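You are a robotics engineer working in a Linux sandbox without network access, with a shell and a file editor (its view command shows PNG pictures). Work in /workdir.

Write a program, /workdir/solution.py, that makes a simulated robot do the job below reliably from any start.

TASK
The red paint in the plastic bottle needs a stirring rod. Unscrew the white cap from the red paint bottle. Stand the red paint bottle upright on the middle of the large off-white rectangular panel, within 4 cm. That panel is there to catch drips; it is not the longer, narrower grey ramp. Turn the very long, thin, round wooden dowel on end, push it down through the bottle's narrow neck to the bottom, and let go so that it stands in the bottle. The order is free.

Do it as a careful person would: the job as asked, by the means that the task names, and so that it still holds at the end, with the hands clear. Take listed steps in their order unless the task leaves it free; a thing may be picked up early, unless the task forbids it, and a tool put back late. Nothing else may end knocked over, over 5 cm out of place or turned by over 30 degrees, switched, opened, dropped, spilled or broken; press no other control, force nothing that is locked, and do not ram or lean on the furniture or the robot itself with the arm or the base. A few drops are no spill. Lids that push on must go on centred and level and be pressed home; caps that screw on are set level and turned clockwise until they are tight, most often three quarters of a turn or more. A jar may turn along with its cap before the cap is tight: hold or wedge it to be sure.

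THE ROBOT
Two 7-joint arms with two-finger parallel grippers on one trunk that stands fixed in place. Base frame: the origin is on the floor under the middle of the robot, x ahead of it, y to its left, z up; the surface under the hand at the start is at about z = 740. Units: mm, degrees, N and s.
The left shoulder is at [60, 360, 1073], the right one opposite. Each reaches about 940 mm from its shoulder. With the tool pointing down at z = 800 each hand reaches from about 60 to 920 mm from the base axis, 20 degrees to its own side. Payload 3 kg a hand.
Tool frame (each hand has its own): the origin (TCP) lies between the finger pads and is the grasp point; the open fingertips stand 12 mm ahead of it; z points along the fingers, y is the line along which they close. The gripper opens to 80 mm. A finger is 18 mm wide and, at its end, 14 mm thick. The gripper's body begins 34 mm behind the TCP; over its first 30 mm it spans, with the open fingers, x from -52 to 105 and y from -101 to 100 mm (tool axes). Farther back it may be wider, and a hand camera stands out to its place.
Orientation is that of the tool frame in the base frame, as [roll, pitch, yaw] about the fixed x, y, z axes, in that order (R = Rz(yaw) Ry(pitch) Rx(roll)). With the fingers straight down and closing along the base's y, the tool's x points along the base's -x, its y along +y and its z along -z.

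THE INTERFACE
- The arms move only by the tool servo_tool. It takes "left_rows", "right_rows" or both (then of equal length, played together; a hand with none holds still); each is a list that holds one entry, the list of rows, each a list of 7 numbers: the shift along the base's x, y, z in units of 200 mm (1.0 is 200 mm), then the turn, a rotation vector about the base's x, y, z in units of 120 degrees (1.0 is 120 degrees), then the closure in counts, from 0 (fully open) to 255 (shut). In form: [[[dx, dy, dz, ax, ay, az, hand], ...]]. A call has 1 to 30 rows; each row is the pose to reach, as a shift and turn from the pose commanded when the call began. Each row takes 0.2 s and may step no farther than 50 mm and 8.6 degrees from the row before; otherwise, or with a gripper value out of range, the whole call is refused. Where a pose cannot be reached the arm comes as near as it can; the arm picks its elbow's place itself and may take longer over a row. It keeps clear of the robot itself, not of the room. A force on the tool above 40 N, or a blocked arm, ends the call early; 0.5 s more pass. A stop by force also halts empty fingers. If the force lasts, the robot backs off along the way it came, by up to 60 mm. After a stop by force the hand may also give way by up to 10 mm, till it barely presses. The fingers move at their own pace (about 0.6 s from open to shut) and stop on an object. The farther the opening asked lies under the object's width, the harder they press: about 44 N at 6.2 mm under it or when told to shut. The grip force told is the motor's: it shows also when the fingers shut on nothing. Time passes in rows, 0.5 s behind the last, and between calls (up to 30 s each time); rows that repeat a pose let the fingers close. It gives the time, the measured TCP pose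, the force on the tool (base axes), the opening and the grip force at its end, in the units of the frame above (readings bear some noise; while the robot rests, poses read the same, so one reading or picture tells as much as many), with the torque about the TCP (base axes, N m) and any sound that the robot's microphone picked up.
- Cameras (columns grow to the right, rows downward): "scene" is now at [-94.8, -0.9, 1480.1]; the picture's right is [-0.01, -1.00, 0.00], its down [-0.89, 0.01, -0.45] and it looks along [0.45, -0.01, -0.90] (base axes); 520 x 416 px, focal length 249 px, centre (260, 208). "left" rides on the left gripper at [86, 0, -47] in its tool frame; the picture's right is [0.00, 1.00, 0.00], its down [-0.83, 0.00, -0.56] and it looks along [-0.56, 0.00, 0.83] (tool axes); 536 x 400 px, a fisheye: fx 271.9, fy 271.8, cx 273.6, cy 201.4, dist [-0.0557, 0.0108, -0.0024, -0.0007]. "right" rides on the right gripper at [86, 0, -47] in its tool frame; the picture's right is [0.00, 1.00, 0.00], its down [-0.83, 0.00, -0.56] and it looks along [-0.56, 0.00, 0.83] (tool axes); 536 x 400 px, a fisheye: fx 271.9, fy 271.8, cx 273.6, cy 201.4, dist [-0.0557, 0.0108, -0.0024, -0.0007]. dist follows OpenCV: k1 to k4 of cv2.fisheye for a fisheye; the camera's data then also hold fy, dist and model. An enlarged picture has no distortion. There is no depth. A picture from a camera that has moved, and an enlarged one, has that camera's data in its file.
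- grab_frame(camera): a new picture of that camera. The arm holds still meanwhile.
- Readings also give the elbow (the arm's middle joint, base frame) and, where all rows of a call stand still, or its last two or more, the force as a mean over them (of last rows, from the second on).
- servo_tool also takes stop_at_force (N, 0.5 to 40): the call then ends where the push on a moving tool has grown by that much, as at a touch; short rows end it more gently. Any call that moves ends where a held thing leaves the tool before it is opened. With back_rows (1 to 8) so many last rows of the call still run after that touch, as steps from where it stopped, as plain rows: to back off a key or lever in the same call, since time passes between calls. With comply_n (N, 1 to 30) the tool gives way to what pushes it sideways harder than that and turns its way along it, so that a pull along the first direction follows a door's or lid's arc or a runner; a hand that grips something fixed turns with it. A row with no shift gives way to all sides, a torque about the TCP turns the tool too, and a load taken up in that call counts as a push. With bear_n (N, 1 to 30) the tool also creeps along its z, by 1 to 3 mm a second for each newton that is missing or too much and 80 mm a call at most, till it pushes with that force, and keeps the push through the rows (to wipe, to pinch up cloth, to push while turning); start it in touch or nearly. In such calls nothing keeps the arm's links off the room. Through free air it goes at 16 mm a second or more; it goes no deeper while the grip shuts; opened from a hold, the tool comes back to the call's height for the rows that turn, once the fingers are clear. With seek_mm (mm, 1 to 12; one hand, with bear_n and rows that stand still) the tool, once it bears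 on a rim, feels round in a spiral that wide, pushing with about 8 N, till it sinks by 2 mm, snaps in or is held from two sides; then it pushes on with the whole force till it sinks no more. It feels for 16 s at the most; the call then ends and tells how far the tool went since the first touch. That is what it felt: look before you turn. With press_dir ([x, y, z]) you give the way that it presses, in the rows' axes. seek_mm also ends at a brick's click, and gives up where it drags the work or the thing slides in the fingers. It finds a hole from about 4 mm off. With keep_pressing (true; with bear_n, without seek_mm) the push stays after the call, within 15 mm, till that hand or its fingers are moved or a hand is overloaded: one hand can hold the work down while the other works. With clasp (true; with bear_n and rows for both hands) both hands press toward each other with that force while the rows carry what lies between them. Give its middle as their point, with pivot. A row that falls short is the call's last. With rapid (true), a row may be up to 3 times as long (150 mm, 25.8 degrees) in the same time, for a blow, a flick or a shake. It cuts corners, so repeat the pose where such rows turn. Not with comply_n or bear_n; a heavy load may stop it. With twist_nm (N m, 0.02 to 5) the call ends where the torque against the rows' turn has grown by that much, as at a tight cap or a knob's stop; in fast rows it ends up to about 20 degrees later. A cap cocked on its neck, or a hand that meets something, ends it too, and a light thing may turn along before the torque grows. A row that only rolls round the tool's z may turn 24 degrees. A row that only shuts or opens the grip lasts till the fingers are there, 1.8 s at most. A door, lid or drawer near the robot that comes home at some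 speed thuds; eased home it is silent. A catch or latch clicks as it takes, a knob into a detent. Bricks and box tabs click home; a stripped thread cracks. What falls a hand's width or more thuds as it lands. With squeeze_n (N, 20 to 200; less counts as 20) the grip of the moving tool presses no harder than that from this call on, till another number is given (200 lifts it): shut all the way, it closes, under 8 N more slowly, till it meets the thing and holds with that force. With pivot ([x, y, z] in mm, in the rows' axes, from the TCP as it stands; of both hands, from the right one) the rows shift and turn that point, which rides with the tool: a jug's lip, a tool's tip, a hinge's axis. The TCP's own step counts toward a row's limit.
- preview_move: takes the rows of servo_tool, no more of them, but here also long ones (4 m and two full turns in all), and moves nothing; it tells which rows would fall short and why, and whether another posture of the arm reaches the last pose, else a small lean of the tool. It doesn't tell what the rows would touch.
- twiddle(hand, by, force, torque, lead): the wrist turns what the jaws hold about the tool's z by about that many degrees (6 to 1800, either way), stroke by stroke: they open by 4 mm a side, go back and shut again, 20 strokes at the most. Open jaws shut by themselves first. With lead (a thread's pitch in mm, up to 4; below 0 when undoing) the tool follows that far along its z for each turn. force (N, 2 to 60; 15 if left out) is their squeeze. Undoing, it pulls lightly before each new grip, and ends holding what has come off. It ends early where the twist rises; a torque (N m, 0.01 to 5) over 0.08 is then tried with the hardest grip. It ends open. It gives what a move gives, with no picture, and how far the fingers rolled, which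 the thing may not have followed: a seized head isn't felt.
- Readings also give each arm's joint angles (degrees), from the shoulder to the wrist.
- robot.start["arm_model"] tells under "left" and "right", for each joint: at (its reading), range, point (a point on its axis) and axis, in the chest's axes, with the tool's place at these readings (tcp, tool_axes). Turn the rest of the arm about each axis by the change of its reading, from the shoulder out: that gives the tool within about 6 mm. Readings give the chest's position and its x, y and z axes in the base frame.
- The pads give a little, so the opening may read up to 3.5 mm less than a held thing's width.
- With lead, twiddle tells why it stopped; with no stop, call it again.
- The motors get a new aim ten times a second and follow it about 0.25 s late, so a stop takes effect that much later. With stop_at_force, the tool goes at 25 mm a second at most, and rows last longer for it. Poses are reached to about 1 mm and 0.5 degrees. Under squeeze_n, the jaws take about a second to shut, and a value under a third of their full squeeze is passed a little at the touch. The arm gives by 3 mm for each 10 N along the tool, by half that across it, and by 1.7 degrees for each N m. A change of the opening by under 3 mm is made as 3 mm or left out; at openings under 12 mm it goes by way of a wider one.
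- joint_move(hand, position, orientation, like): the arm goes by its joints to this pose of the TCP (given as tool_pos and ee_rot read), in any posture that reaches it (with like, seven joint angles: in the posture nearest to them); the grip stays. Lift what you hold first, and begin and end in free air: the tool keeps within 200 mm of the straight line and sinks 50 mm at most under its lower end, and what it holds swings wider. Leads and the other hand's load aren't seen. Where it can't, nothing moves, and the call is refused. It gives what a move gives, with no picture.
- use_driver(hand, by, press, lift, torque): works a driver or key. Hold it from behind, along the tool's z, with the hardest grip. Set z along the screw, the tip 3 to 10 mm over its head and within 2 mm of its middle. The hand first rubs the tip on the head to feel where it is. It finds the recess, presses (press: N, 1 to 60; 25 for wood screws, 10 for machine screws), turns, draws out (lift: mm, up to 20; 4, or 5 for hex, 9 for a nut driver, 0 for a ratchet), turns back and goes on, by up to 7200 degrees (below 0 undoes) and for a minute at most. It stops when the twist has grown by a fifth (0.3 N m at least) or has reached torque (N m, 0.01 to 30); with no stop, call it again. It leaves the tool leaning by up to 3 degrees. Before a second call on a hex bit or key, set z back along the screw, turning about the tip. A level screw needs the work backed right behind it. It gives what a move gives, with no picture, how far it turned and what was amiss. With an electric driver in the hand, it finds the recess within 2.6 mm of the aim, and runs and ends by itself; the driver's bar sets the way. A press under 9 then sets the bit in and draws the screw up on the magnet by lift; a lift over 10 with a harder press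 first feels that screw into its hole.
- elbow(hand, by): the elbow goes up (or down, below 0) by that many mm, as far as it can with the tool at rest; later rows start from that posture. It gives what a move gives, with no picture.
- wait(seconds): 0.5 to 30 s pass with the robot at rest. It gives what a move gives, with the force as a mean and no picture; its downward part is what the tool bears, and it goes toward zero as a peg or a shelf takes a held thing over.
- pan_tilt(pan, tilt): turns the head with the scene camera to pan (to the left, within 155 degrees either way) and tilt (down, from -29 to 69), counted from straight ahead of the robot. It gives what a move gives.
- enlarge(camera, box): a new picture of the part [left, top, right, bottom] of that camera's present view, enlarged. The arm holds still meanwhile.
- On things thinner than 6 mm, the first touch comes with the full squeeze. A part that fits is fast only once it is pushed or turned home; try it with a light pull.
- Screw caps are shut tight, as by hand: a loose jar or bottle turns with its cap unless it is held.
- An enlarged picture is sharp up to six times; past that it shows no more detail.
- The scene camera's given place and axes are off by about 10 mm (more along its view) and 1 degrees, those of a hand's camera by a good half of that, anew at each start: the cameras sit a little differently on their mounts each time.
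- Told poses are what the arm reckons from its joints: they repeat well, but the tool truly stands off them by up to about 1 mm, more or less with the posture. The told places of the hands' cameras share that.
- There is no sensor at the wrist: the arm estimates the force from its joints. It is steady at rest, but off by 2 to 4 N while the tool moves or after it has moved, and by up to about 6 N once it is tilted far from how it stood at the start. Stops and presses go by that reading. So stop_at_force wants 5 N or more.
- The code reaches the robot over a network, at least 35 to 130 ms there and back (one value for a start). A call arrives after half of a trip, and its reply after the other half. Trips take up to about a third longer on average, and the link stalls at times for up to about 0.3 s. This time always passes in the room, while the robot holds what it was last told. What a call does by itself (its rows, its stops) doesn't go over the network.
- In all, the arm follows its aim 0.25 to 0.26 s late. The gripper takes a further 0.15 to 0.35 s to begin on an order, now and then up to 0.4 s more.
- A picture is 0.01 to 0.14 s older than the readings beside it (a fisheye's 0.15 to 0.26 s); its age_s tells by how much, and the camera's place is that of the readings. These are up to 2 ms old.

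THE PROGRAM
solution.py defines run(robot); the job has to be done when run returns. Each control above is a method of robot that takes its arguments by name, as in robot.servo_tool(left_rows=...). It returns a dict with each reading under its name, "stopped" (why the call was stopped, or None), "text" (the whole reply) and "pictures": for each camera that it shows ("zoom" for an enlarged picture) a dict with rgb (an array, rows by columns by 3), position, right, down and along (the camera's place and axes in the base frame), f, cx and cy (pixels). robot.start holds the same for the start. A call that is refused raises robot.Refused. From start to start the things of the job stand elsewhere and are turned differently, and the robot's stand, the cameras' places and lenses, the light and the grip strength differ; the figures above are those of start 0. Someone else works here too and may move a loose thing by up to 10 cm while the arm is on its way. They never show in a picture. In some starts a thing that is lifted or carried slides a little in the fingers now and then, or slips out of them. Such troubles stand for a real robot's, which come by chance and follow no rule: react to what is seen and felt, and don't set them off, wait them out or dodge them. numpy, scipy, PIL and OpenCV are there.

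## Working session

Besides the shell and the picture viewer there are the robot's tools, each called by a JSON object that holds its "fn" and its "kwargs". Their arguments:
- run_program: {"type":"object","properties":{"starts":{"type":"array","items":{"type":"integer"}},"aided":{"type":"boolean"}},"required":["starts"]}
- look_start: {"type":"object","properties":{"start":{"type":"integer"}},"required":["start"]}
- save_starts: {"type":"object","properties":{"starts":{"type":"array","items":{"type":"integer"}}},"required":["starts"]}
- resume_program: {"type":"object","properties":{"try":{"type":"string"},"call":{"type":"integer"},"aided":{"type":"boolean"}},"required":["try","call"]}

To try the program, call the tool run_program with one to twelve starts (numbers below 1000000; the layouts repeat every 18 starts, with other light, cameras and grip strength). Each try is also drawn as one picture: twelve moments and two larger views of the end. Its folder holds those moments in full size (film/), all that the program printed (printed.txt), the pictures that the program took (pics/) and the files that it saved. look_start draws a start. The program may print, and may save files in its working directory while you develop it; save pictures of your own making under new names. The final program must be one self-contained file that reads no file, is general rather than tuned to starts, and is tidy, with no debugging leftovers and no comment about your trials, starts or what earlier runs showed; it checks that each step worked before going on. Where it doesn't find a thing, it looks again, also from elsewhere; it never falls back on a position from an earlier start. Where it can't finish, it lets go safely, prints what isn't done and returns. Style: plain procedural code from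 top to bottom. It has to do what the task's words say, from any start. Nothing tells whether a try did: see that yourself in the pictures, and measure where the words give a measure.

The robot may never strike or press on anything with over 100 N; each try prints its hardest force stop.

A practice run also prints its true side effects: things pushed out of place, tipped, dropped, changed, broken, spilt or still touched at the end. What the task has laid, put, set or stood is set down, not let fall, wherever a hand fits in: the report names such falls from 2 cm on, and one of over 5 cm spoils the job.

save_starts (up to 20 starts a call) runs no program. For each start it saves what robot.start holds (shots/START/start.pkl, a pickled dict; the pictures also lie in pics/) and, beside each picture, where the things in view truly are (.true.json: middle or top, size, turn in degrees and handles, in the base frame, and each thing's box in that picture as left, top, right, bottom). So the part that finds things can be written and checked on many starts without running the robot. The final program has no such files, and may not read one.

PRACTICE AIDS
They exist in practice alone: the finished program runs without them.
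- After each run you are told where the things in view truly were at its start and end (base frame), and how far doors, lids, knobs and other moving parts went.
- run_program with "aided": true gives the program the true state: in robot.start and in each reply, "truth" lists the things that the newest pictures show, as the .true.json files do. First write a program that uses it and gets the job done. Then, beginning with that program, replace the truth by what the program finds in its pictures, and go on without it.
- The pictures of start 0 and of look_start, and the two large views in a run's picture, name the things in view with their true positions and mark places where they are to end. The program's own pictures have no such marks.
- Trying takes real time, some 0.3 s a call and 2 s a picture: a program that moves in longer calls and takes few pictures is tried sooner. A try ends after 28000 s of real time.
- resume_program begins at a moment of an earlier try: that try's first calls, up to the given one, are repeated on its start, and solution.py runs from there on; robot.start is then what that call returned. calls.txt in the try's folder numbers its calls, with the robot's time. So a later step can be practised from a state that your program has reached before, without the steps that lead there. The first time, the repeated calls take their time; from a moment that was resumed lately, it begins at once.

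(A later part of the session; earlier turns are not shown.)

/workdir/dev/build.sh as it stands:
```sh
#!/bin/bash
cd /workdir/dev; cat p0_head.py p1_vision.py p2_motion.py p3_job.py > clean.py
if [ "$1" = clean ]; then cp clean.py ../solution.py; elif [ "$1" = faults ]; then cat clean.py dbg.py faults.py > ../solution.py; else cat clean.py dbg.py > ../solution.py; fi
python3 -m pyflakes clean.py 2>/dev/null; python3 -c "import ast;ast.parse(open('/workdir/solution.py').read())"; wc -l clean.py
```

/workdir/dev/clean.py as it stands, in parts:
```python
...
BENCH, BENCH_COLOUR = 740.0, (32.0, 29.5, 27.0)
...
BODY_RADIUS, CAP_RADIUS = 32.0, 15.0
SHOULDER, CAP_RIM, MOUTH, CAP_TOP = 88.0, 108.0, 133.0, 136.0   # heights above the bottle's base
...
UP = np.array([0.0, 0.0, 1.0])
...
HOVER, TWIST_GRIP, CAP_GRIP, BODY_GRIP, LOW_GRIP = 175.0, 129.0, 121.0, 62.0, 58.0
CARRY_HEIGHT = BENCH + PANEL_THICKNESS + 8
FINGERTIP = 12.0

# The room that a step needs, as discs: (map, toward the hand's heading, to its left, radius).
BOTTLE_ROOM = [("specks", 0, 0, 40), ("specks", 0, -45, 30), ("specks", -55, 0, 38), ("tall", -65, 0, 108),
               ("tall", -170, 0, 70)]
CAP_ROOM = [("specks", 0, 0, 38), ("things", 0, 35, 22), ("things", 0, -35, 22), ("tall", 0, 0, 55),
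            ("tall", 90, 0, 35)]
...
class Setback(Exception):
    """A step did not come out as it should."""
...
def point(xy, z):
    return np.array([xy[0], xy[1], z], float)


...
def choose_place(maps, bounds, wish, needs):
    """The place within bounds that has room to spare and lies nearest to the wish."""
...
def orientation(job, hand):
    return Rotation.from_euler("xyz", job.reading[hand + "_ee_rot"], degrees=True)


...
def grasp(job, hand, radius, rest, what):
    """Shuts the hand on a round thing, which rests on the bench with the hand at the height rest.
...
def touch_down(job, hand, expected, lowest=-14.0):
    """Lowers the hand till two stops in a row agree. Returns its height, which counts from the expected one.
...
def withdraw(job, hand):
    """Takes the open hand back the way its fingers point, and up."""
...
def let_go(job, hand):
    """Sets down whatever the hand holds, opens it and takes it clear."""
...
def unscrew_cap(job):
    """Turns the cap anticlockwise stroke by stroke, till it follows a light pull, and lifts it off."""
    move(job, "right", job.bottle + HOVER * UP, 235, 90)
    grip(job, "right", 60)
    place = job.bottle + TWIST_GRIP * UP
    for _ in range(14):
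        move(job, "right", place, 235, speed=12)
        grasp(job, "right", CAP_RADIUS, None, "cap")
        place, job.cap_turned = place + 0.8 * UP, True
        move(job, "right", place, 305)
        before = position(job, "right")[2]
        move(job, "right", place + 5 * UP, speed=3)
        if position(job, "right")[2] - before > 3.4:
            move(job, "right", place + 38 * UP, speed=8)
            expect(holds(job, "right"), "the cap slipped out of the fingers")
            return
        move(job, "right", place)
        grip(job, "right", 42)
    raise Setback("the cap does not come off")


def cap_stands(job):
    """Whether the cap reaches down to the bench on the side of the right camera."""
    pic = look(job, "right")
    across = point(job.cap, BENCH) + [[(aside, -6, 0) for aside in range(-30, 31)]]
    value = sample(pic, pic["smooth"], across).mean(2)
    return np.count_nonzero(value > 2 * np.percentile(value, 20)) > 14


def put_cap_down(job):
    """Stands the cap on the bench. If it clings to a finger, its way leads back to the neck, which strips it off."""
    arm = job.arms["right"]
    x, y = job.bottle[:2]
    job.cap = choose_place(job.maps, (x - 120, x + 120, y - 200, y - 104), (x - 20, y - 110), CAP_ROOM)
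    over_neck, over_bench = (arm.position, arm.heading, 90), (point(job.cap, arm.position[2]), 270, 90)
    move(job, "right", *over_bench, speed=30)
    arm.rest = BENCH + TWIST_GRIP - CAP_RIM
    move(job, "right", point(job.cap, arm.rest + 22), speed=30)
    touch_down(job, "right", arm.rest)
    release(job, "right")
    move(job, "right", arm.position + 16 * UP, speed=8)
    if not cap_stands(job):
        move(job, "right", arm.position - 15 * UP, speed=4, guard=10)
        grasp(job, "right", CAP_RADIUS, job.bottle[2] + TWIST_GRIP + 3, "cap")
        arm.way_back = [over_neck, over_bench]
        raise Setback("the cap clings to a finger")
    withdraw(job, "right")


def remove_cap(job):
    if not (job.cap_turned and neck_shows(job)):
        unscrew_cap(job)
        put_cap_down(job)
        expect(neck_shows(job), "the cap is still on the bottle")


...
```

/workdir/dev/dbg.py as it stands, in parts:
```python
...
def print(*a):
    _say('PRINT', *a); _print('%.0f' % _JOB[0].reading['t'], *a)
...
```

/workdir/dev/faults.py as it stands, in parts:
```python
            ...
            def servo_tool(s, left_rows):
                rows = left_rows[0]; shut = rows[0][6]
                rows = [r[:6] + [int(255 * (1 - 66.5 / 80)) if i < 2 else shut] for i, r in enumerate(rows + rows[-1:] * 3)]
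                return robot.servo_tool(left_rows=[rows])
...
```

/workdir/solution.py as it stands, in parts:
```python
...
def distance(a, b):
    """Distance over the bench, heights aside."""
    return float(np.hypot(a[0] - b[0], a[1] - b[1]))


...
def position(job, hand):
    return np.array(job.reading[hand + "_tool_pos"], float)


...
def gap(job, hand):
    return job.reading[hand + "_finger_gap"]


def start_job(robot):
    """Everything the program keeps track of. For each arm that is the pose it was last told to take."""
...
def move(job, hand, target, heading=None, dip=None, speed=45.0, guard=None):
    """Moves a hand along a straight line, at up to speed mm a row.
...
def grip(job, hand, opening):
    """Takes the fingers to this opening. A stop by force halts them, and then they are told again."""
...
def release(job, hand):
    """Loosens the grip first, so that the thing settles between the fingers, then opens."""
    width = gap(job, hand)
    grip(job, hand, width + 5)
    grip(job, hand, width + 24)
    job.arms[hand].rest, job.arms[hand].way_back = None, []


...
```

```bash
cd /workdir && python3 - <<'EOF'
from PIL import Image
fs=['runs/050_start607/pics/116_right.png','runs/052_start707/pics/101_right.png','runs/055_start806/pics/098_right.png','runs/050_start607/pics/150_right.png']
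im=Image.new('RGB',(1600,1000))
for i,f in enumerate(fs):
    p=Image.open(f).convert('RGB').crop((120,200,440,400)).resize((800,500),Image.LANCZOS).point(lambda v:int(255*(v/255)**0.6))
    im.paste(p,(i%2*800,i//2*500))
im.save('/tmp/a.png')
EOF
```

```text
(no output)
```

View /tmp/a.png

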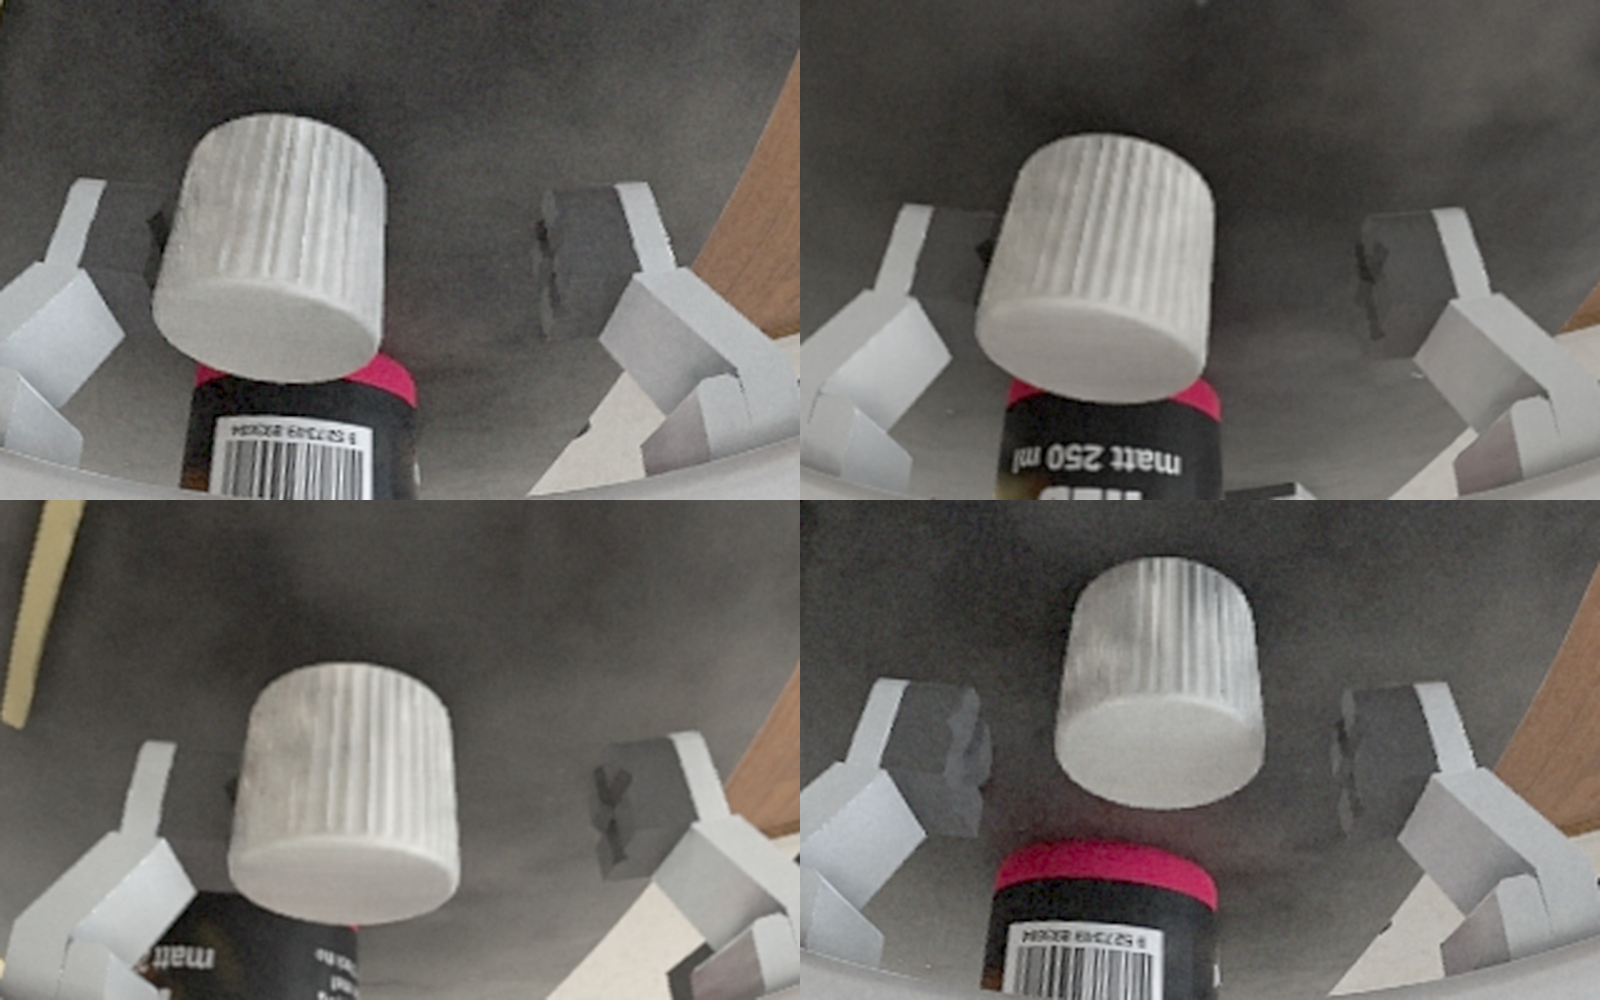

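```bash
cd /workdir && for r in 046 047 048; do echo == $r; diff <(cat dev/final_v6.py) runs/${r}_start10102/solution.py | grep '^>' | tail -42 | cut -c3-170; done; head -3 runs/046_start10102/calls.txt; cat dev/exp_cap.py | head -50
```

```text
== 046
        tabs[c] = np.repeat(np.arange(256, dtype=np.float32)[None, :, None], 3, 2)
    robot.start["pictures"] = {}
    job = start_job(robot); job.tables = tabs
    job.arms["left"].heading, job.arms["left"].dip, job.arms["left"].closure = 270, 0, 89
    return job
def tell(job, tag):
    r = job.robot.grab_frame(camera="right")
    print(tag, position(job, "right"), gap(job, "right"), job.reading["right_ft_force"], [(t["centre"], t.get("tilt"), t["yaw"]) for t in r["truth"] if t["name"] == "li




def lid(job):
    r = job.robot.grab_frame(camera="right")
    return [(t["centre"], t.get("tilt"), t["yaw"]) for t in r["truth"] if t["name"] == "lid"][0]
def run(robot):
    job = resume_job(robot)
    arm = job.arms["right"]; arm.closure = 198; arm.camera_error = np.array([-6.8, 1.1, 7.8])
    job.cap = np.array([432.9, -171.0]); rest = 760.0; k = 0
    low = point(job.cap, BENCH + FINGERTIP + 2)
    for i in range(26):
        release(job, "right")
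        move(job, "right", point(job.cap, rest + 16), speed=8)
        c, tilt, yaw = lid(job)
        if c[2] > 758:
            kind = k % 2; k += 1
            move(job, "right", point(job.cap, rest), speed=4)
            if kind == 0:
                grip(job, "right", 36); st = move(job, "right", low, speed=2, guard=30); f = job.reading["right_ft_force"]
                grip(job, "right", 60)
            else:
                st = move(job, "right", low, speed=2, guard=30); f = job.reading["right_ft_force"]
                move(job, "right", low, 295)
            move(job, "right", point(job.cap, rest + 16), speed=8); move(job, "right", point(job.cap, rest + 16), 270)
            c2 = lid(job); print(i, "clung", c, yaw, "remedy", kind, st, f, "->", c2, cap_stands(job)); c, tilt, yaw = c2
            if tilt > 20: return
        else: print(i, "free", c, yaw)
        if c[2] < 758: job.cap = np.array(c[:2]); low = point(job.cap, low[2])
        h = 270 + (yaw + 92) if c[2] < 758 else 270
        move(job, "right", point(job.cap, rest + 16), h, speed=8)
        move(job, "right", point(job.cap, rest), speed=5); grip(job, "right", 18)
        move(job, "right", point(job.cap, rest + 6), 270, speed=5); move(job, "right", point(job.cap, rest), speed=2)
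== 047
from PIL import Image
def resume_job(robot):
    tabs = {}
    for c in ("scene", "left", "right"):
        f = "/workdir/runs/041_start10102/pics/000_" + c
        tabs[c] = np.repeat(np.arange(256, dtype=np.float32)[None, :, None], 3, 2)
    robot.start["pictures"] = {}
    job = start_job(robot); job.tables = tabs
    job.arms["left"].heading, job.arms["left"].dip, job.arms["left"].closure = 270, 0, 89
    return job
def tell(job, tag):
    r = job.robot.grab_frame(camera="right")
    print(tag, position(job, "right"), gap(job, "right"), job.reading["right_ft_force"], [(t["centre"], t.get("tilt"), t["yaw"]) for t in r["truth"] if t["name"] == "li




def lid(job):
    r = job.robot.grab_frame(camera="right")
    return [(t["centre"], t.get("tilt"), t["yaw"]) for t in r["truth"] if t["name"] == "lid"][0]

def run(robot):
    job = resume_job(robot)
    arm = job.arms["right"]; arm.closure = 198; arm.camera_error = np.array([-6.8, 1.1, 7.8])
    job.cap = arm.position[:2].copy(); rest = 760.0; k = 0
    print(arm.position, gap(job, "right"), arm.heading)
    for i in range(22):
        release(job, "right")
        move(job, "right", point(job.cap, rest + 16), speed=8)
        c, tilt, yaw = lid(job)
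        if c[2] > 758:
            move(job, "right", point(job.cap, rest + 8), dip=70)
            st = move(job, "right", point(job.cap, BENCH + 16), speed=2, guard=30); f = job.reading["right_ft_force"]
            move(job, "right", point(job.cap, rest + 16), dip=90, speed=8)
            c2 = lid(job); print(i, "clung", c, yaw, st, f, "->", c2, cap_stands(job)); c, tilt, yaw = c2
            if tilt > 30: return
        else: print(i, "free", c, yaw)
        if c[2] < 758: job.cap = np.array(c[:2])
        h = 270 + (yaw + 92) if c[2] < 758 else 270
        move(job, "right", point(job.cap, rest + 16), h, speed=8)
        move(job, "right", point(job.cap, rest), speed=5); grip(job, "right", 18)
        move(job, "right", point(job.cap, rest + 6), 270, speed=5); move(job, "right", point(job.cap, rest), speed=2)
== 048
def resume_job(robot):
    tabs = {}
    for c in ("scene", "left", "right"):
        f = "/workdir/runs/041_start10102/pics/000_" + c
        tabs[c] = np.repeat(np.arange(256, dtype=np.float32)[None, :, None], 3, 2)
    robot.start["pictures"] = {}
    job = start_job(robot); job.tables = tabs
    job.arms["left"].heading, job.arms["left"].dip, job.arms["left"].closure = 270, 0, 89
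    return job
def tell(job, tag):
    r = job.robot.grab_frame(camera="right")
    print(tag, position(job, "right"), gap(job, "right"), job.reading["right_ft_force"], [(t["centre"], t.get("tilt"), t["yaw"]) for t in r["truth"] if t["name"] == "li




def lid(job):
    r = job.robot.grab_frame(camera="right")
    return [(t["centre"], t.get("tilt"), t["yaw"]) for t in r["truth"] if t["name"] == "lid"][0]


def run(robot):
    job = resume_job(robot)
    arm = job.arms["right"]; arm.closure = 198; arm.camera_error = np.array([-6.8, 1.1, 7.8])
    job.cap = np.array([432.9, -171.0]); rest = 760.0; k = 0
    out = []
    for i in range(45):
        held = (gap(job, "right"), job.reading["right_grasp_force"])
        release(job, "right")
        move(job, "right", point(job.cap, rest + 16), speed=8)
        c, tilt, yaw = lid(job)
        out.append("%d %s%s %d" % (i, "CLUNG" if c[2] > 758 else "", held, yaw))
        if c[2] > 758:
            move(job, "right", point(job.cap, rest), speed=4)
            grip(job, "right", 36); grip(job, "right", 60)
            move(job, "right", point(job.cap, rest + 16), speed=8)
            c, tilt, yaw = lid(job); out.append("-> %s" % c[2])
            if c[2] > 758: break
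        job.cap = np.array(c[:2])
        move(job, "right", point(job.cap, rest), 270 + (yaw + 92), speed=5); grip(job, "right", 27)
        move(job, "right", point(job.cap, rest + 6), 270, speed=5); move(job, "right", point(job.cap, rest), speed=2)
    print("; ".join(out))
1 2.6 s servo_tool
2 2.7 s grab_frame
3 5.0 s servo_tool


import json
from PIL import Image
def resume_job(robot):
    tabs = {}
    for c in ("scene", "left", "right"):
        f = "/workdir/runs/041_start10102/pics/000_" + c
        tabs[c] = np.repeat(np.arange(256, dtype=np.float32)[None, :, None], 3, 2)
    robot.start["pictures"] = {}
    job = start_job(robot); job.tables = tabs
    job.arms["left"].heading, job.arms["left"].dip, job.arms["left"].closure = 270, 0, 89
    return job
def tell(job, tag):
    r = job.robot.grab_frame(camera="right")
    print(tag, position(job, "right"), gap(job, "right"), job.reading["right_ft_force"], [(t["centre"], t.get("tilt"), t["yaw"]) for t in r["truth"] if t["name"] == "lid"])




def lid(job):
    r = job.robot.grab_frame(camera="right")
    return [(t["centre"], t.get("tilt"), t["yaw"]) for t in r["truth"] if t["name"] == "lid"][0]



def things(job):
    r = job.robot.grab_frame(camera="right")
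    return [(t["name"][-6:], t["centre"], t.get("tilt"), t["yaw"]) for t in r["truth"] if t["name"] in ("lid", "red paint bottle")]
_td = touch_down
def touch_down(job, hand, *a, **k):
    r = _td(job, hand, *a, **k); print("  touch %.1f" % r, gap(job, hand), job.reading["right_ft_force"]); return r
_rel = release
def release(job, hand):
    _rel(job, hand); print("  released", job.reading["right_ft_force"], things(job))
def run(robot):
    job = resume_job(robot)
    arm = job.arms["right"]; arm.closure = 198; arm.camera_error = np.array([-6.8, 1.1, 7.8])
    arm.heading = 305.0; job.bottle = np.array([497.9, -66.0, 740.0]); job.cap_turned = True
    job.arms["left"].camera_error = None
    globals()["choose_place"] = lambda *a: np.array([432.9, -171.0])
    for i in range(8):
        try:
            put_cap_down(job); print(i, "stands")
            c = [t for t in things(job) if t[0] == "lid"][0]
            move(job, "right", point(c[1], 790), 270 + (c[3] + 92 + 15) % 30 - 15); move(job, "right", point(c[1], 760), speed=6); grip(job, "right", 18)
            move(job, "right", point(job.cap, 910), 270); move(job, "right", point(job.bottle, 910), 305)
        except Setback as e:
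            print(i, e); free_hands(job, ("right",)); print("  neck shows", neck_shows(job), things(job))
            unscrew_cap(job)
```

```bash
cd /workdir
cat > dev/exp_base.py <<'EOF'

def resume_job(robot):
    tabs = {c: np.repeat(np.arange(256, dtype=np.float32)[None, :, None], 3, 2) for c in ("scene", "left", "right")}
    robot.start["pictures"] = {}
    job = start_job(robot); job.tables = tabs
    job.arms["left"].heading, job.arms["left"].dip, job.arms["left"].closure = 270, 0, 89
    return job
def things(job, cam="right"):
    r = job.robot.grab_frame(camera=cam)
    return {t["name"].split()[-1]: (t["centre"], t.get("tilt"), t["yaw"]) for t in r["truth"] if t["name"] in ("lid", "red paint bottle")}
EOF
cat dev/final_v8.py dev/exp_base.py > solution.py; cat >> solution.py <<'EOF'
def run(robot):
    job = resume_job(robot); arm = job.arms["right"]; arm.closure = 198
    def tell(tag): print(tag, position(job, "right"), gap(job, "right"), job.reading["right_ft_force"], things(job))
    tell("held"); w = gap(job, "right")
    grip(job, "right", w + 5); tell("loose")
    grip(job, "right", w + 24); tell("open")
    move(job, "right", point(arm.position, 915), speed=30); tell("up")
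EOF
```

```text
(no output)
```

{"fn": "resume_program", "kwargs": {"try": "055_start806", "call": 86, "aided": true}}

```text
start 806: the program ran to its end; ended at 144 s after 7 calls; force stops 0; side effects: paint red is still touched; paint red/cap is still touched; picture: runs/056_start806/film.png
truly, at the start (base frame, mm): red paint bottle middle [540.0, 173.0, 806.0], turned 45.0 degrees; spare floor panel middle [508.0, 571.0, 744.0], turned 123.0 degrees; wooden dowel middle [450.0, -172.0, 742.0], turned -30.0 degrees; lid middle [540.0, 173.0, 862.0], turned 45.0 degrees; model skip middle [680.0, 55.0, 763.0], turned 0.0 degrees
truly, at the end (base frame, mm): red paint bottle middle [480.0, 39.0, 806.0], turned 45.0 degrees; spare floor panel middle [508.0, 571.0, 744.0], turned 123.0 degrees; wooden dowel middle [450.0, -172.0, 742.0], turned -30.0 degrees; lid middle [490.0, 43.0, 909.0], turned -35.0 degrees; stray screw middle [632.0, -7.0, 742.0], turned -106.0 degrees; model skip middle [680.0, 55.0, 763.0], turned 0.0 degrees; model timber middle [735.0, -88.0, 747.0], turned -85.0 degrees; model timber middle [760.0, -25.0, 747.0], turned -104.0 degrees; spare wheel middle [670.0, -195.0, 751.0], turned -90.0 degrees; model timber middle [750.0, -110.0, 747.0], turned -86.0 degrees; cup of nuts middle [805.0, 65.0, 770.0], turned -90.0 degrees; yellow duster middle [773.0, 206.0, 740.0], its own corners [[673.0, 310.0, 741.0], [667.0, 112.0, 741.0], [866.0, 106.0, 742.0], [872.0, 303.0, 741.0]], 100% lying open; model pallet middle [775.0, -205.0, 745.0], turned -99.0 degrees; green battery middle [680.0, -300.0, 750.0], turned -86.0 degrees; paint brush middle [764.0, 341.0, 745.0], turned 5.0 degrees; blue model drum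 middle [895.0, -100.0, 771.0], turned -90.0 degrees
truly, parts that move: near cab door turns from 0 (shut) to 80 (open) degrees: 0 at the start, 0 to 0 on the way, 0 at the end; far cab door turns from 0 (shut) to 80 (open) degrees: 0 at the start, 0 to 0 on the way, 0 at the end
held [479.2  39.1 893.1] 28.8 [0.4, -0.1, -0.1] {'bottle': ([480.0, 39.0, 806.0], 0, 45.0), 'lid': ([481.0, 38.0, 887.0], 0, -35.0)}
loose [479.2  39.1 893.1] 33.8 [0.5, 0.0, -0.6] {'bottle': ([480.0, 39.0, 806.0], 0, 45.0), 'lid': ([482.0, 39.0, 887.0], 1, -35.0)}
open [479.2  38.6 893. ] 52.6 [0.2, -0.1, -0.4] {'bottle': ([480.0, 39.0, 806.0], 0, 45.0), 'lid': ([490.0, 44.0, 887.0], 1, -35.0)}
up [479.5  38.4 914.9] 52.6 [-1.5, -0.1, -1.6] {'bottle': ([480.0, 39.0, 807.0], 0, 45.0), 'lid': ([490.0, 43.0, 909.0], 1, -35.0)}
```

```bash
cd /workdir && grep -n grab runs/055_start800/calls.txt | sed -n 10,22p | tr '\n' ';'; cat dev/final_v8.py dev/exp_base.py > solution.py; cat >> solution.py <<'EOF'
def run(robot):
    job = resume_job(robot); arm = job.arms["right"]; arm.closure = 88; rest = 760.5
    rng = np.random.default_rng(1)
    for dip, n in ((100, 40), (90, 25)):
        out = []
        for i in range(n):
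            c, tilt, yaw = things(job)["lid"]
            rel = rng.uniform(-3.5, 0.5)
            h = 270 + (yaw - rel - 270 + 10) % 20 - 10
            p = np.array(c[:2]) + rng.uniform(-0.5, 0.5, 2)
            move(job, "right", point(p, rest + 16), h, dip, speed=8)
            move(job, "right", point(p, rest), speed=8); grip(job, "right", 18); g = gap(job, "right")
            move(job, "right", point(p, rest + 6), speed=6); move(job, "right", point(p, rest - 0.5), speed=3)
            release(job, "right"); move(job, "right", point(p, rest + 16), speed=8)
            c2, tilt, yaw2 = things(job)["lid"]
            out.append("%s%.0f/%.1f/%.0f" % ("CLUNG" if c2[2] > 758 else "", (yaw2 - h + 10) % 20 - 10, g, distance(c, c2)))
            if c2[2] > 758:
                for k in range(3):
                    move(job, "right", point(p, rest), speed=4); grip(job, "right", 36); move(job, "right", point(p, 754), speed=2, guard=30); grip(job, "right", 60)
                    move(job, "right", point(p, rest + 16), speed=8)
                    if things(job)["lid"][0][2] < 758: break
                else: out.append("stuck"); break
            if tilt > 20: out.append("tipped"); break
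        print(dip, " ".join(out))
EOF
```

```text
23:23 34.0 s grab_frame;25:25 37.6 s grab_frame;34:34 51.1 s grab_frame;38:38 61.3 s grab_frame;43:43 67.4 s grab_frame;78:78 132.2 s grab_frame;80:80 134.7 s grab_frame;84:84 142.9 s grab_frame;88:88 149.7 s grab_frame;90:90 152.3 s grab_frame;94:94 157.0 s grab_frame;101:101 174.3 s grab_frame;103:103 176.3 s grab_frame;
```

{"fn": "resume_program", "kwargs": {"try": "055_start800", "call": 78, "aided": true}}

```text
start 800: the program ran to its end; ended at 818 s after 650 calls; force stops 0; side effects: paint red is still touched; picture: runs/057_start800/film.png
truly, at the start (base frame, mm): red paint bottle middle [564.0, -103.0, 806.0], turned 85.0 degrees; spare floor panel middle [414.0, 382.0, 744.0], turned -178.0 degrees; wooden dowel middle [450.0, -272.0, 742.0], turned -30.0 degrees; lid middle [564.0, -103.0, 862.0], turned 85.0 degrees; far cab door middle [549.0, -595.0, 899.0], turned to 0.0 degrees (shut 0.0, open 80.0); near cab door middle [375.0, -595.0, 899.0], turned to 0.0 degrees (shut 0.0, open 80.0); spare wheel middle [670.0, -295.0, 751.0], turned -90.0 degrees; paint brush middle [764.0, 241.0, 745.0], turned 5.0 degrees; yellow duster middle [773.0, 106.0, 740.0], its own corners [[673.0, 210.0, 741.0], [667.0, 12.0, 741.0], [866.0, 6.0, 742.0], [872.0, 203.0, 741.0]], 100% lying open; green battery middle [680.0, -400.0, 750.0], turned -86.0 degrees; paint stirrer middle [791.0, 284.0, 744.0], turned -10.0 degrees; model skip middle [680.0, -45.0, 763.0], turned 0.0 degrees
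truly, at the end (base frame, mm): red paint bottle middle [478.0, 40.0, 806.0], turned 84.0 degrees; spare floor panel middle [414.0, 382.0, 744.0], turned -178.0 degrees; wooden dowel middle [450.0, -272.0, 742.0], turned -30.0 degrees; lid middle [441.0, -69.0, 754.0], turned -30.0 degrees; stray screw middle [632.0, -107.0, 742.0], turned -106.0 degrees; model skip middle [680.0, -45.0, 763.0], turned 0.0 degrees; yellow duster middle [773.0, 106.0, 740.0], its own corners [[673.0, 210.0, 741.0], [667.0, 12.0, 741.0], [866.0, 6.0, 742.0], [872.0, 203.0, 741.0]], 100% lying open; model timber middle [735.0, -188.0, 747.0], turned -85.0 degrees; spare wheel middle [670.0, -295.0, 751.0], turned -90.0 degrees; model timber middle [760.0, -125.0, 747.0], turned -104.0 degrees; cup of nuts middle [805.0, -35.0, 770.0], turned -90.0 degrees; model timber middle [750.0, -210.0, 747.0], turned -86.0 degrees; paint brush middle [764.0, 241.0, 745.0], turned 5.0 degrees; paint stirrer middle [791.0, 284.0, 744.0], turned -10.0 degrees; green battery middle [680.0, -400.0, 750.0], turned -86.0 degrees; model pallet middle [775.0, -305.0, 745.0], turned -99.0 degrees
truly, parts that move: far cab door turns from 0 (shut) to 80 (open) degrees: 0 at the start, 0 to 0 on the way, 0 at the end; near cab door turns from 0 (shut) to 80 (open) degrees: 0 at the start, 0 to 0 on the way, 0 at the end
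100 -1/29.0/1 0/29.0/0 -0/29.0/0 -3/28.8/0 -2/29.0/0 -2/29.0/1 -3/28.8/1 -2/28.8/0 0/29.0/0 -2/29.0/1 -1/29.0/0 -0/29.0/1 -3/28.8/0 -3/28.8/0 -1/29.0/1 -1/29.0/1 -3/28.8/0 -0/29.0/1 -3/29.0/1 -0/29.0/0 -2/29.0/1 -1/29.0/0 -2/29.0/0 0/29.0/1 -1/29.0/0 -2/29.0/0 -0/29.0/1 -3/28.8/0 -0/29.0/1 -3/28.8/1 -1/29.0/0 -3/28.8/0 -3/28.8/0 -1/29.0/0 -0/29.0/0 -2/29.0/0 0/29.0/0 -3/28.8/0 -1/29.0/0 -2/29.0/0
90 -1/29.0/0 -2/29.0/0 -3/28.8/1 -2/29.0/1 0/29.0/0 -0/29.0/0 -1/29.0/0 -2/28.8/1 -1/29.0/0 -0/29.0/0 -1/29.0/0 -0/29.0/1 -3/29.0/1 -0/29.0/1 -1/29.0/0 -2/29.0/1 -3/29.0/0 -2/29.0/1 -2/29.0/0 -2/29.0/1 -1/29.0/0 0/29.0/1 0/29.0/0 -1/29.0/0 -2/29.0/1
```

```bash
cd /workdir && sed -n 68,84p runs/041_start10102/calls.txt | tr '\n' ';'; echo; head -2 runs/046_start10102/calls.txt; cat runs/046_start10102/pics/000_right.json | head -c 600; ls runs/046_start10102; grep -n "gap 28\.\|gap 33\|gap 52" runs/041_start10102/trace.txt | tail -12 | cut -c1-120
```

```text
68 110.2 s servo_tool;69 112.2 s servo_tool;70 113.9 s servo_tool;71 115.7 s servo_tool;72 118.7 s servo_tool;73 120.3 s servo_tool;74 121.9 s servo_tool;75 123.1 s servo_tool;76 125.5 s servo_tool;77 125.6 s grab_frame;78 127.3 s servo_tool;79 129.1 s servo_tool;80 133.6 s servo_tool;81 133.7 s grab_frame;82 135.1 s servo_tool;83 138.3 s servo_tool;84 139.9 s servo_tool;
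1 2.6 s servo_tool
2 2.7 s grab_frame
calls.txt
film
film.png
pics
printed.txt
solution.py
85: 104.8   r [497.4, -65.7, 871.9] F[-1.9, 1.0, 0.9] gap 28.6 G27.3 q -12 21 45 131 -26 36 -72  
86: 106.0   r [497.7, -65.7, 876.8] F[-0.4, 0.7, -0.4] gap 28.6 G27.3 q -13 21 46 131 -25 36 -72  
87: 108.0   r [497.6, -65.9, 909.9] F[1.0, 0.1, 0.6] gap 28.6 G26.9 q -16 16 50 131 -19 40 -76  
89: 110.2   r [433.4, -171.3, 910.3] F[1.3, 0.0, 0.7] gap 28.6 G27.1 q -22 -8 50 152 11 33 -71  
90: 112.2   r [432.8, -171.2, 782.6] F[0.4, 0.2, 0.4] gap 28.6 G27.5 q -10 21 29 148 -40 15 -34  
91: 113.9   r [433.5, -170.9, 769.1] F[0.6, 0.7, 0.6] gap 28.6 G27.4 q -7 23 25 147 -43 14 -31  
92: 115.7   r [433.3, -171.1, 763.1] F[0.1, 0.5, 1.3] gap 28.6 G27.1 q -6 24 24 147 -44 13 -30  
93: 118.7   r [433.0, -171.0, 759.9] F[-0.8, 1.0, 0.8] gap 28.6 G27.0 q -5 25 23 146 -45 13 -29 stopped in row 12 (right
94: 120.3   r [433.0, -171.0, 759.9] F[-0.8, 1.0, 0.9] gap 28.6 G26.6 q -5 25 23 146 -45 13 -29 stopped in row 5 (right 
96: 121.9   r [433.0, -171.0, 759.9] F[-0.6, 1.1, 0.6] gap 33.5 G0.1 q -5 25 23 146 -45 13 -29  
97: 123.1   r [433.0, -171.0, 759.9] F[-0.6, 1.1, 0.6] gap 52.5 G0.1 q -5 25 23 146 -45 13 -29  
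98: 125.5   r [432.8, -170.8, 915.3] F[0.0, 0.5, -0.7] gap 52.5 G0.1 q -23 -9 52 152 13 34 -72  cat: runs/046_start10102/pics/000_right.json: No such file or directory
```

```bash
cd /workdir && cat dev/final_v8.py dev/exp_base.py > solution.py; cat >> solution.py <<'EOF'
def strip(job, p, rest):
    for k in range(4):
        if things(job)["lid"][0][2] < 758: return True
        h = job.arms["right"].heading
        move(job, "right", point(p, rest), speed=4)
        if k % 2 == 0:
            grip(job, "right", 36); move(job, "right", point(p, 754), speed=2, guard=30); grip(job, "right", 60)
        else:
            move(job, "right", point(p, 754), speed=2, guard=30); move(job, "right", point(p, 754), h + 25)
        move(job, "right", point(p, rest + 16), h, speed=8)
    return things(job)["lid"][0][2] < 758
def run(robot):
    job = resume_job(robot); arm = job.arms["right"]; arm.closure = 198; rest = 760.0
    p = arm.position[:2].copy()
    release(job, "right"); move(job, "right", point(p, rest + 16), speed=8); print(things(job), strip(job, p, rest))
    out = []
    for i, dip in enumerate([100] * 15 + [90, 100, 100] * 20):
        c, tilt, yaw = things(job)["lid"]
        h = 270 + (yaw + 92); p = np.array(c[:2])
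        move(job, "right", point(p, rest + 16), h, dip, speed=8)
        move(job, "right", point(p, rest), speed=5); grip(job, "right", 18); g = gap(job, "right")
        move(job, "right", point(p, rest + 6), 270, speed=5); move(job, "right", point(p, rest), speed=2)
        release(job, "right"); move(job, "right", point(p, rest + 16), speed=8)
        c2, tilt, yaw2 = things(job)["lid"]
        out.append("%s%d:%.1f" % ("CLUNG" if c2[2] > 758 else "", dip, g))
        if not strip(job, p, rest): out.append("stuck"); break
        if things(job)["lid"][1] > 20: out.append("tipped"); break
    print(" ".join(out))
EOF
```

```text
(no output)
```

{"fn": "resume_program", "kwargs": {"try": "041_start10102", "call": 73, "aided": true}}

```text
start 10102: the program crashed; ended at 334 s after 226 calls; force stops 1, the hardest at 40 N; side effects: paint red is still touched; paint red/cap is still touched; picture: runs/058_start10102/film.png
truly, at the start (base frame, mm): red paint bottle middle [567.0, -95.0, 806.0], turned 23.0 degrees; spare floor panel middle [435.0, 119.0, 744.0], turned -74.0 degrees; wooden dowel middle [450.0, -272.0, 742.0], turned -30.0 degrees; lid middle [567.0, -95.0, 862.0], turned 23.0 degrees; far cab door middle [549.0, -595.0, 899.0], turned to 0.0 degrees (shut 0.0, open 80.0); spare wheel middle [670.0, -295.0, 751.0], turned -90.0 degrees; near cab door middle [375.0, -595.0, 899.0], turned to 0.0 degrees (shut 0.0, open 80.0); green battery middle [680.0, -400.0, 750.0], turned -86.0 degrees; model timber middle [735.0, -188.0, 747.0], turned -85.0 degrees; model timber middle [750.0, -210.0, 747.0], turned -86.0 degrees; model truck middle [462.0, -807.0, 885.0], turned -90.0 degrees; model skip middle [680.0,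 -45.0, 763.0], turned 0.0 degrees; model pallet middle [775.0, -305.0, 745.0], turned -99.0 degrees
truly, at the end (base frame, mm): red paint bottle middle [497.0, -67.0, 806.0], turned 23.0 degrees; spare floor panel middle [435.0, 119.0, 744.0], turned -74.0 degrees; wooden dowel middle [450.0, -272.0, 742.0], turned -30.0 degrees; lid middle [425.0, -173.0, 754.0], turned -92.0 degrees; stray screw middle [632.0, -107.0, 742.0], turned -106.0 degrees; model skip middle [680.0, -45.0, 763.0], turned 0.0 degrees; stray screw middle [641.0, -231.0, 742.0], turned 20.0 degrees; model timber middle [735.0, -188.0, 747.0], turned -85.0 degrees; spare wheel middle [670.0, -295.0, 751.0], turned -90.0 degrees; model timber middle [760.0, -125.0, 747.0], turned -104.0 degrees; model timber middle [750.0, -210.0, 747.0], turned -86.0 degrees; cup of nuts middle [805.0, -35.0, 770.0], turned -90.0 degrees; yellow duster middle [773.0, 106.0, 740.0], its own corners [[673.0, 210.0, 741.0], [667.0, 12.0, 741.0], [866.0, 6.0, 742.0], [872.0, 203.0, 741.0]], 100% lying open; green battery middle [680.0, -400.0, 750.0], turned -86.0 degrees; model pallet middle [775.0, -305.0, 745.0], turned -99.0 degrees; blue model drum middle [895.0, -200.0, 771.0], turned -90.0 degrees
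truly, parts that move: far cab door turns from 0 (shut) to 80 (open) degrees: 0 at the start, 0 to 0 on the way, 0 at the end; near cab door turns from 0 (shut) to 80 (open) degrees: 0 at the start, 0 to 0 on the way, 0 at the end
{'bottle': ([497.0, -67.0, 806.0], 0, 23.0), 'lid': ([421.0, -172.0, 770.0], 1, -92.0)} True
Traceback (most recent call last):
  File "solution.py", line 1102, in run
    move(job, "right", point(p, rest + 6), 270, speed=5); move(job, "right", point(p, rest), speed=2)
                                                          ~~~~^^^^^^^^^^^^^^^^^^^^^^^^^^^^^^^^^^^^^^^
  File "solution.py", line 453, in move
    expect(guard, f"the {hand} hand met something")
    ~~~~~~^^^^^^^^^^^^^^^^^^^^^^^^^^^^^^^^^^^^^^^^^
  File "solution.py", line 67, in expect
    raise Setback(trouble)
<run_path>.Setback: the right hand met something
```

```bash
cd /workdir && python3 - <<'EOF'
s=open('solution.py').read()
s=s.replace('''move(job, "right", point(p, rest + 6), 270, speed=5); move(job, "right", point(p, rest), speed=2)''','''move(job, "right", point(p, rest + 6), 270, speed=5); move(job, "right", point(p, rest), speed=1, guard=6)''')
s=s.replace('''out.append("%s%d:%.1f" % ("CLUNG" if c2[2] > 758 else "", dip, g))''','''print("%s%d:%.1f" % ("CLUNG" if c2[2] > 758 else "", dip, g), end=" ")''')
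open('solution.py','w').write(s)
EOF
```

```text
(no output)
```

{"fn": "resume_program", "kwargs": {"try": "041_start10102", "call": 73, "aided": true}}

```text
start 10102: the program ran to its end; ended at 1014 s after 917 calls; force stops 0; side effects: paint red is still touched; picture: runs/059_start10102/film.png
truly, at the start (base frame, mm): red paint bottle middle [567.0, -95.0, 806.0], turned 23.0 degrees; spare floor panel middle [435.0, 119.0, 744.0], turned -74.0 degrees; wooden dowel middle [450.0, -272.0, 742.0], turned -30.0 degrees; lid middle [567.0, -95.0, 862.0], turned 23.0 degrees; far cab door middle [549.0, -595.0, 899.0], turned to 0.0 degrees (shut 0.0, open 80.0); spare wheel middle [670.0, -295.0, 751.0], turned -90.0 degrees; near cab door middle [375.0, -595.0, 899.0], turned to 0.0 degrees (shut 0.0, open 80.0); green battery middle [680.0, -400.0, 750.0], turned -86.0 degrees; model timber middle [735.0, -188.0, 747.0], turned -85.0 degrees; model timber middle [750.0, -210.0, 747.0], turned -86.0 degrees; model truck middle [462.0, -807.0, 885.0], turned -90.0 degrees; model skip middle [680.0, -45.0, 763.0], turned 0.0 degrees; model pallet middle [775.0, -305.0, 745.0], turned -99.0 degrees
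truly, at the end (base frame, mm): red paint bottle middle [497.0, -67.0, 806.0], turned 22.0 degrees; spare floor panel middle [435.0, 119.0, 744.0], turned -74.0 degrees; wooden dowel middle [450.0, -272.0, 742.0], turned -30.0 degrees; lid middle [406.0, -185.0, 754.0], turned -92.0 degrees; stray screw middle [632.0, -107.0, 742.0], turned -106.0 degrees; model skip middle [680.0, -45.0, 763.0], turned 0.0 degrees; stray screw middle [641.0, -231.0, 742.0], turned 20.0 degrees; model timber middle [735.0, -188.0, 747.0], turned -85.0 degrees; model timber middle [760.0, -125.0, 747.0], turned -104.0 degrees; spare wheel middle [670.0, -295.0, 751.0], turned -90.0 degrees; model timber middle [750.0, -210.0, 747.0], turned -86.0 degrees; cup of nuts middle [805.0, -35.0, 770.0], turned -90.0 degrees; yellow duster middle [773.0, 106.0, 740.0], its own corners [[673.0, 210.0, 741.0], [667.0, 12.0, 741.0], [866.0, 6.0, 742.0], [872.0, 203.0, 741.0]], 100% lying open; green battery middle [680.0, -400.0, 750.0], turned -86.0 degrees; model pallet middle [775.0, -305.0, 745.0], turned -99.0 degrees; paint brush middle [764.0, 241.0, 745.0], turned 5.0 degrees
truly, parts that move: far cab door turns from 0 (shut) to 80 (open) degrees: 0 at the start, 0 to 0 on the way, 0 at the end; near cab door turns from 0 (shut) to 80 (open) degrees: 0 at the start, 0 to 0 on the way, 0 at the end
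{'bottle': ([497.0, -67.0, 806.0], 0, 23.0), 'lid': ([421.0, -172.0, 770.0], 1, -92.0)} True
100:28.9 100:28.9 100:28.9 100:28.6 100:28.9 100:28.9 100:28.9 100:28.9 100:28.9 100:28.9 100:28.9 100:28.9 100:28.9 100:28.6 100:28.9 90:28.9 100:28.9 100:28.9 90:28.9 100:28.9 100:28.9 90:28.6 100:28.9 100:28.9 90:28.6 100:28.9 100:28.6 90:28.9 100:28.9 100:28.9 90:28.9 100:28.9 100:28.9 90:28.6 100:28.9 100:28.9 90:28.6 100:28.9 100:28.9 90:28.6 100:28.9 100:28.9 90:28.6 100:28.9 100:28.9 90:28.6 100:28.9 100:28.9 90:28.6 100:28.9 100:28.9 90:28.6 100:28.9 100:28.9 90:28.6 100:28.6 100:28.9 90:28.6 100:28.9 100:28.9 90:28.6 100:28.9 100:28.6 CLUNG90:28.6 100:28.9 100:28.6 90:28.6 100:28.9 100:28.9 CLUNG90:28.6 100:28.6 100:28.9 90:28.6 100:28.9 100:28.6
```

```bash
cd /workdir && python3 - <<'EOF'
p='dev/p0_head.py'; s=open(p).read()
s=s.replace('''FINGERTIP = 12.0
''','''FINGERTIP = 12.0

# The cap is twisted with the fingers aslant, so that its ribs do not wedge in the grooves of their pads.
TWIST_DIP = 102.0
''')
open(p,'w').write(s)
p='dev/p3_job.py'; s=open(p).read()
s=s.replace('''move(job, "right", job.bottle + HOVER * UP, 235, 90)''','''move(job, "right", job.bottle + HOVER * UP, 235, TWIST_DIP)''')
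old=s[s.index("def put_cap_down"):s.index("def remove_cap")]
new='''def lower_cap_over_neck(job):
    """Lowers the held cap onto the bottle; if it lands on the mouth's rim, the hand feels round for the neck."""
    arm = job.arms["right"]
    arm.rest = job.bottle[2] + TWIST_GRIP + 3
    if touch_down(job, "right", arm.rest) > 8:
        job.reading = job.robot.servo_tool(right_rows=[[[0, 0, 0, 0, 0, 0, arm.closure]]],
                                           bear_n=6, seek_mm=5, press_dir=[0, 0, -1])
        arm.position, arm.orientation = position(job, "right"), orientation(job, "right")


def put_cap_down(job):
    """Stands the cap on the bench. If it clings to a finger, it goes back over the neck, which strips it off."""
    arm = job.arms["right"]
    x, y = job.bottle[:2]
    job.cap = choose_place(job.maps, (x - 120, x + 120, y - 200, y - 104), (x - 20, y - 110), CAP_ROOM)
    over_neck, over_bench = (arm.position, arm.heading), (point(job.cap, arm.position[2]), 270)
    move(job, "right", *over_bench, speed=30)
    arm.rest = BENCH + TWIST_GRIP - CAP_RIM
    move(job, "right", point(job.cap, arm.rest + 22), speed=30)
    touch_down(job, "right", arm.rest)
    release(job, "right")
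    move(job, "right", arm.position + 16 * UP, speed=8)
    if not cap_stands(job):
        move(job, "right", arm.position - 15 * UP, speed=4, guard=10)
        grasp(job, "right", CAP_RADIUS, arm.position[2], "cap")
        move(job, "right", *over_bench, speed=30)
        move(job, "right", *over_neck, speed=30)
        lower_cap_over_neck(job)
        raise Setback("the cap clings to a finger")
    withdraw(job, "right")


'''
open(p,'w').write(s.replace(old,new))
EOF
dev/build.sh clean; cat dev/clean.py dev/exp_base.py > solution.py; cat >> solution.py <<'EOF'
def run(robot):
    job = resume_job(robot); arm = job.arms["right"]; arm.closure = 198; job.bottle = np.array([479.2, 39.1, 740.0])
    def tell(tag): print(tag, position(job, "right"), gap(job, "right"), job.reading["right_ft_force"], things(job))
    tell("held")
    lower_cap_over_neck(job); print(job.reading["stopped"], [l for l in job.reading["text"].split("\n") if ":" not in l[:22]]); tell("lowered")
    let_go(job, "right"); tell("let go")
    job.maps = {k: np.full((360, 750), 200.0) for k in ("specks", "things", "tall")}
    arm.camera_error = np.zeros(3)
    for off in ((2, 0), (0, -2.5), (-2, 2), (0, 0)):
        unscrew_cap(job); tell("off")
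        move(job, "right", arm.position + (*off, 0))
        lower_cap_over_neck(job); print(job.reading["stopped"]); tell("lowered")
        let_go(job, "right"); tell("let go")
EOF
```

```text
1085 clean.py
```

{"fn": "resume_program", "kwargs": {"try": "055_start806", "call": 86, "aided": true}}

```text
start 806: the program crashed; ended at 216 s after 40 calls; force stops 0; side effects: paint red is still touched; paint red/cap is still touched; picture: runs/060_start806/film.png
truly, at the start (base frame, mm): red paint bottle middle [540.0, 173.0, 806.0], turned 45.0 degrees; spare floor panel middle [508.0, 571.0, 744.0], turned 123.0 degrees; wooden dowel middle [450.0, -172.0, 742.0], turned -30.0 degrees; lid middle [540.0, 173.0, 862.0], turned 45.0 degrees; model skip middle [680.0, 55.0, 763.0], turned 0.0 degrees
truly, at the end (base frame, mm): red paint bottle middle [480.0, 39.0, 807.0], turned 45.0 degrees; spare floor panel middle [508.0, 571.0, 744.0], turned 123.0 degrees; wooden dowel middle [450.0, -172.0, 742.0], turned -30.0 degrees; lid middle [455.0, 92.0, 830.0], turned 107.0 degrees; stray screw middle [632.0, -7.0, 742.0], turned -106.0 degrees; model skip middle [680.0, 55.0, 763.0], turned 0.0 degrees; stray screw middle [641.0, -131.0, 742.0], turned 20.0 degrees; model timber middle [735.0, -88.0, 747.0], turned -85.0 degrees; model timber middle [760.0, -25.0, 747.0], turned -104.0 degrees; spare wheel middle [670.0, -195.0, 751.0], turned -90.0 degrees; model timber middle [750.0, -110.0, 747.0], turned -86.0 degrees; cup of nuts middle [805.0, 65.0, 770.0], turned -90.0 degrees; yellow duster middle [773.0, 206.0, 740.0], its own corners [[673.0, 310.0, 741.0], [667.0, 112.0, 741.0], [866.0, 106.0, 742.0], [872.0, 303.0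, 741.0]], 100% lying open; model pallet middle [775.0, -205.0, 745.0], turned -99.0 degrees; green battery middle [680.0, -300.0, 750.0], turned -86.0 degrees; blue model drum middle [895.0, -100.0, 771.0], turned -90.0 degrees
held [479.2  39.1 893.1] 28.8 [0.4, -0.1, -0.1] {'bottle': ([480.0, 39.0, 806.0], 0, 45.0), 'lid': ([481.0, 38.0, 887.0], 0, -35.0)}
stopped in row 1 (right hand): it sank and bears again, or is held from two sides; the commanded pose is now the measured one ["right joints allow a turn about the tool's z of: [240.0, -160.0]", 'the right tool went since the first touch: [-0.3, 2.0, -21.2]', 'stopped in row 1 (right hand): it sank and bears again, or is held from two sides; the commanded pose is now the measured one']
lowered [479.8  40.9 871.8] 28.8 [0.0, 0.6, -0.5] {'bottle': ([480.0, 39.0, 807.0], 1, 45.0), 'lid': ([481.0, 39.0, 866.0], 1, -35.0)}
let go [479.4  40.3 914.2] 52.6 [-0.7, 0.4, -1.6] {'bottle': ([480.0, 39.0, 807.0], 0, 45.0), 'lid': ([481.0, 39.0, 866.0], 0, -35.0)}
off [479.1  39.5 907.1] 28.4 [0.8, 0.7, -1.5] {'bottle': ([480.0, 40.0, 807.0], 3, 46.0), 'lid': ([474.0, 46.0, 903.0], 3, -29.0)}
None
lowered [482.4  43.6 890.6] 28.4 [0.7, 0.2, 6.0] {'bottle': ([481.0, 40.0, 807.0], 1, 45.0), 'lid': ([478.0, 51.0, 887.0], 4, -30.0)}
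let go [482.3  42.7 914.1] 52.6 [-0.7, -0.7, -1.2] {'bottle': ([480.0, 39.0, 807.0], 0, 45.0), 'lid': ([455.0, 92.0, 830.0], 179, 107.0)}
Traceback (most recent call last):
  File "solution.py", line 1105, in run
    unscrew_cap(job); tell("off")
    ~~~~~~~~~~~^^^^^
  File "solution.py", line 779, in unscrew_cap
    grasp(job, "right", CAP_RADIUS, None, "cap")
    ~~~~~^^^^^^^^^^^^^^^^^^^^^^^^^^^^^^^^^^^^^^^
  File "solution.py", line 486, in grasp
    expect(holds(job, hand) and width - 4 < gap(job, hand) < width + 2.5, f"the hand missed the {what}")
    ~~~~~~^^^^^^^^^^^^^^^^^^^^^^^^^^^^^^^^^^^^^^^^^^^^^^^^^^^^^^^^^^^^^^^^^^^^^^^^^^^^^^^^^^^^^^^^^^^^^^
  File "solution.py", line 70, in expect
    raise Setback(trouble)
<run_path>.Setback: the hand missed the cap
```

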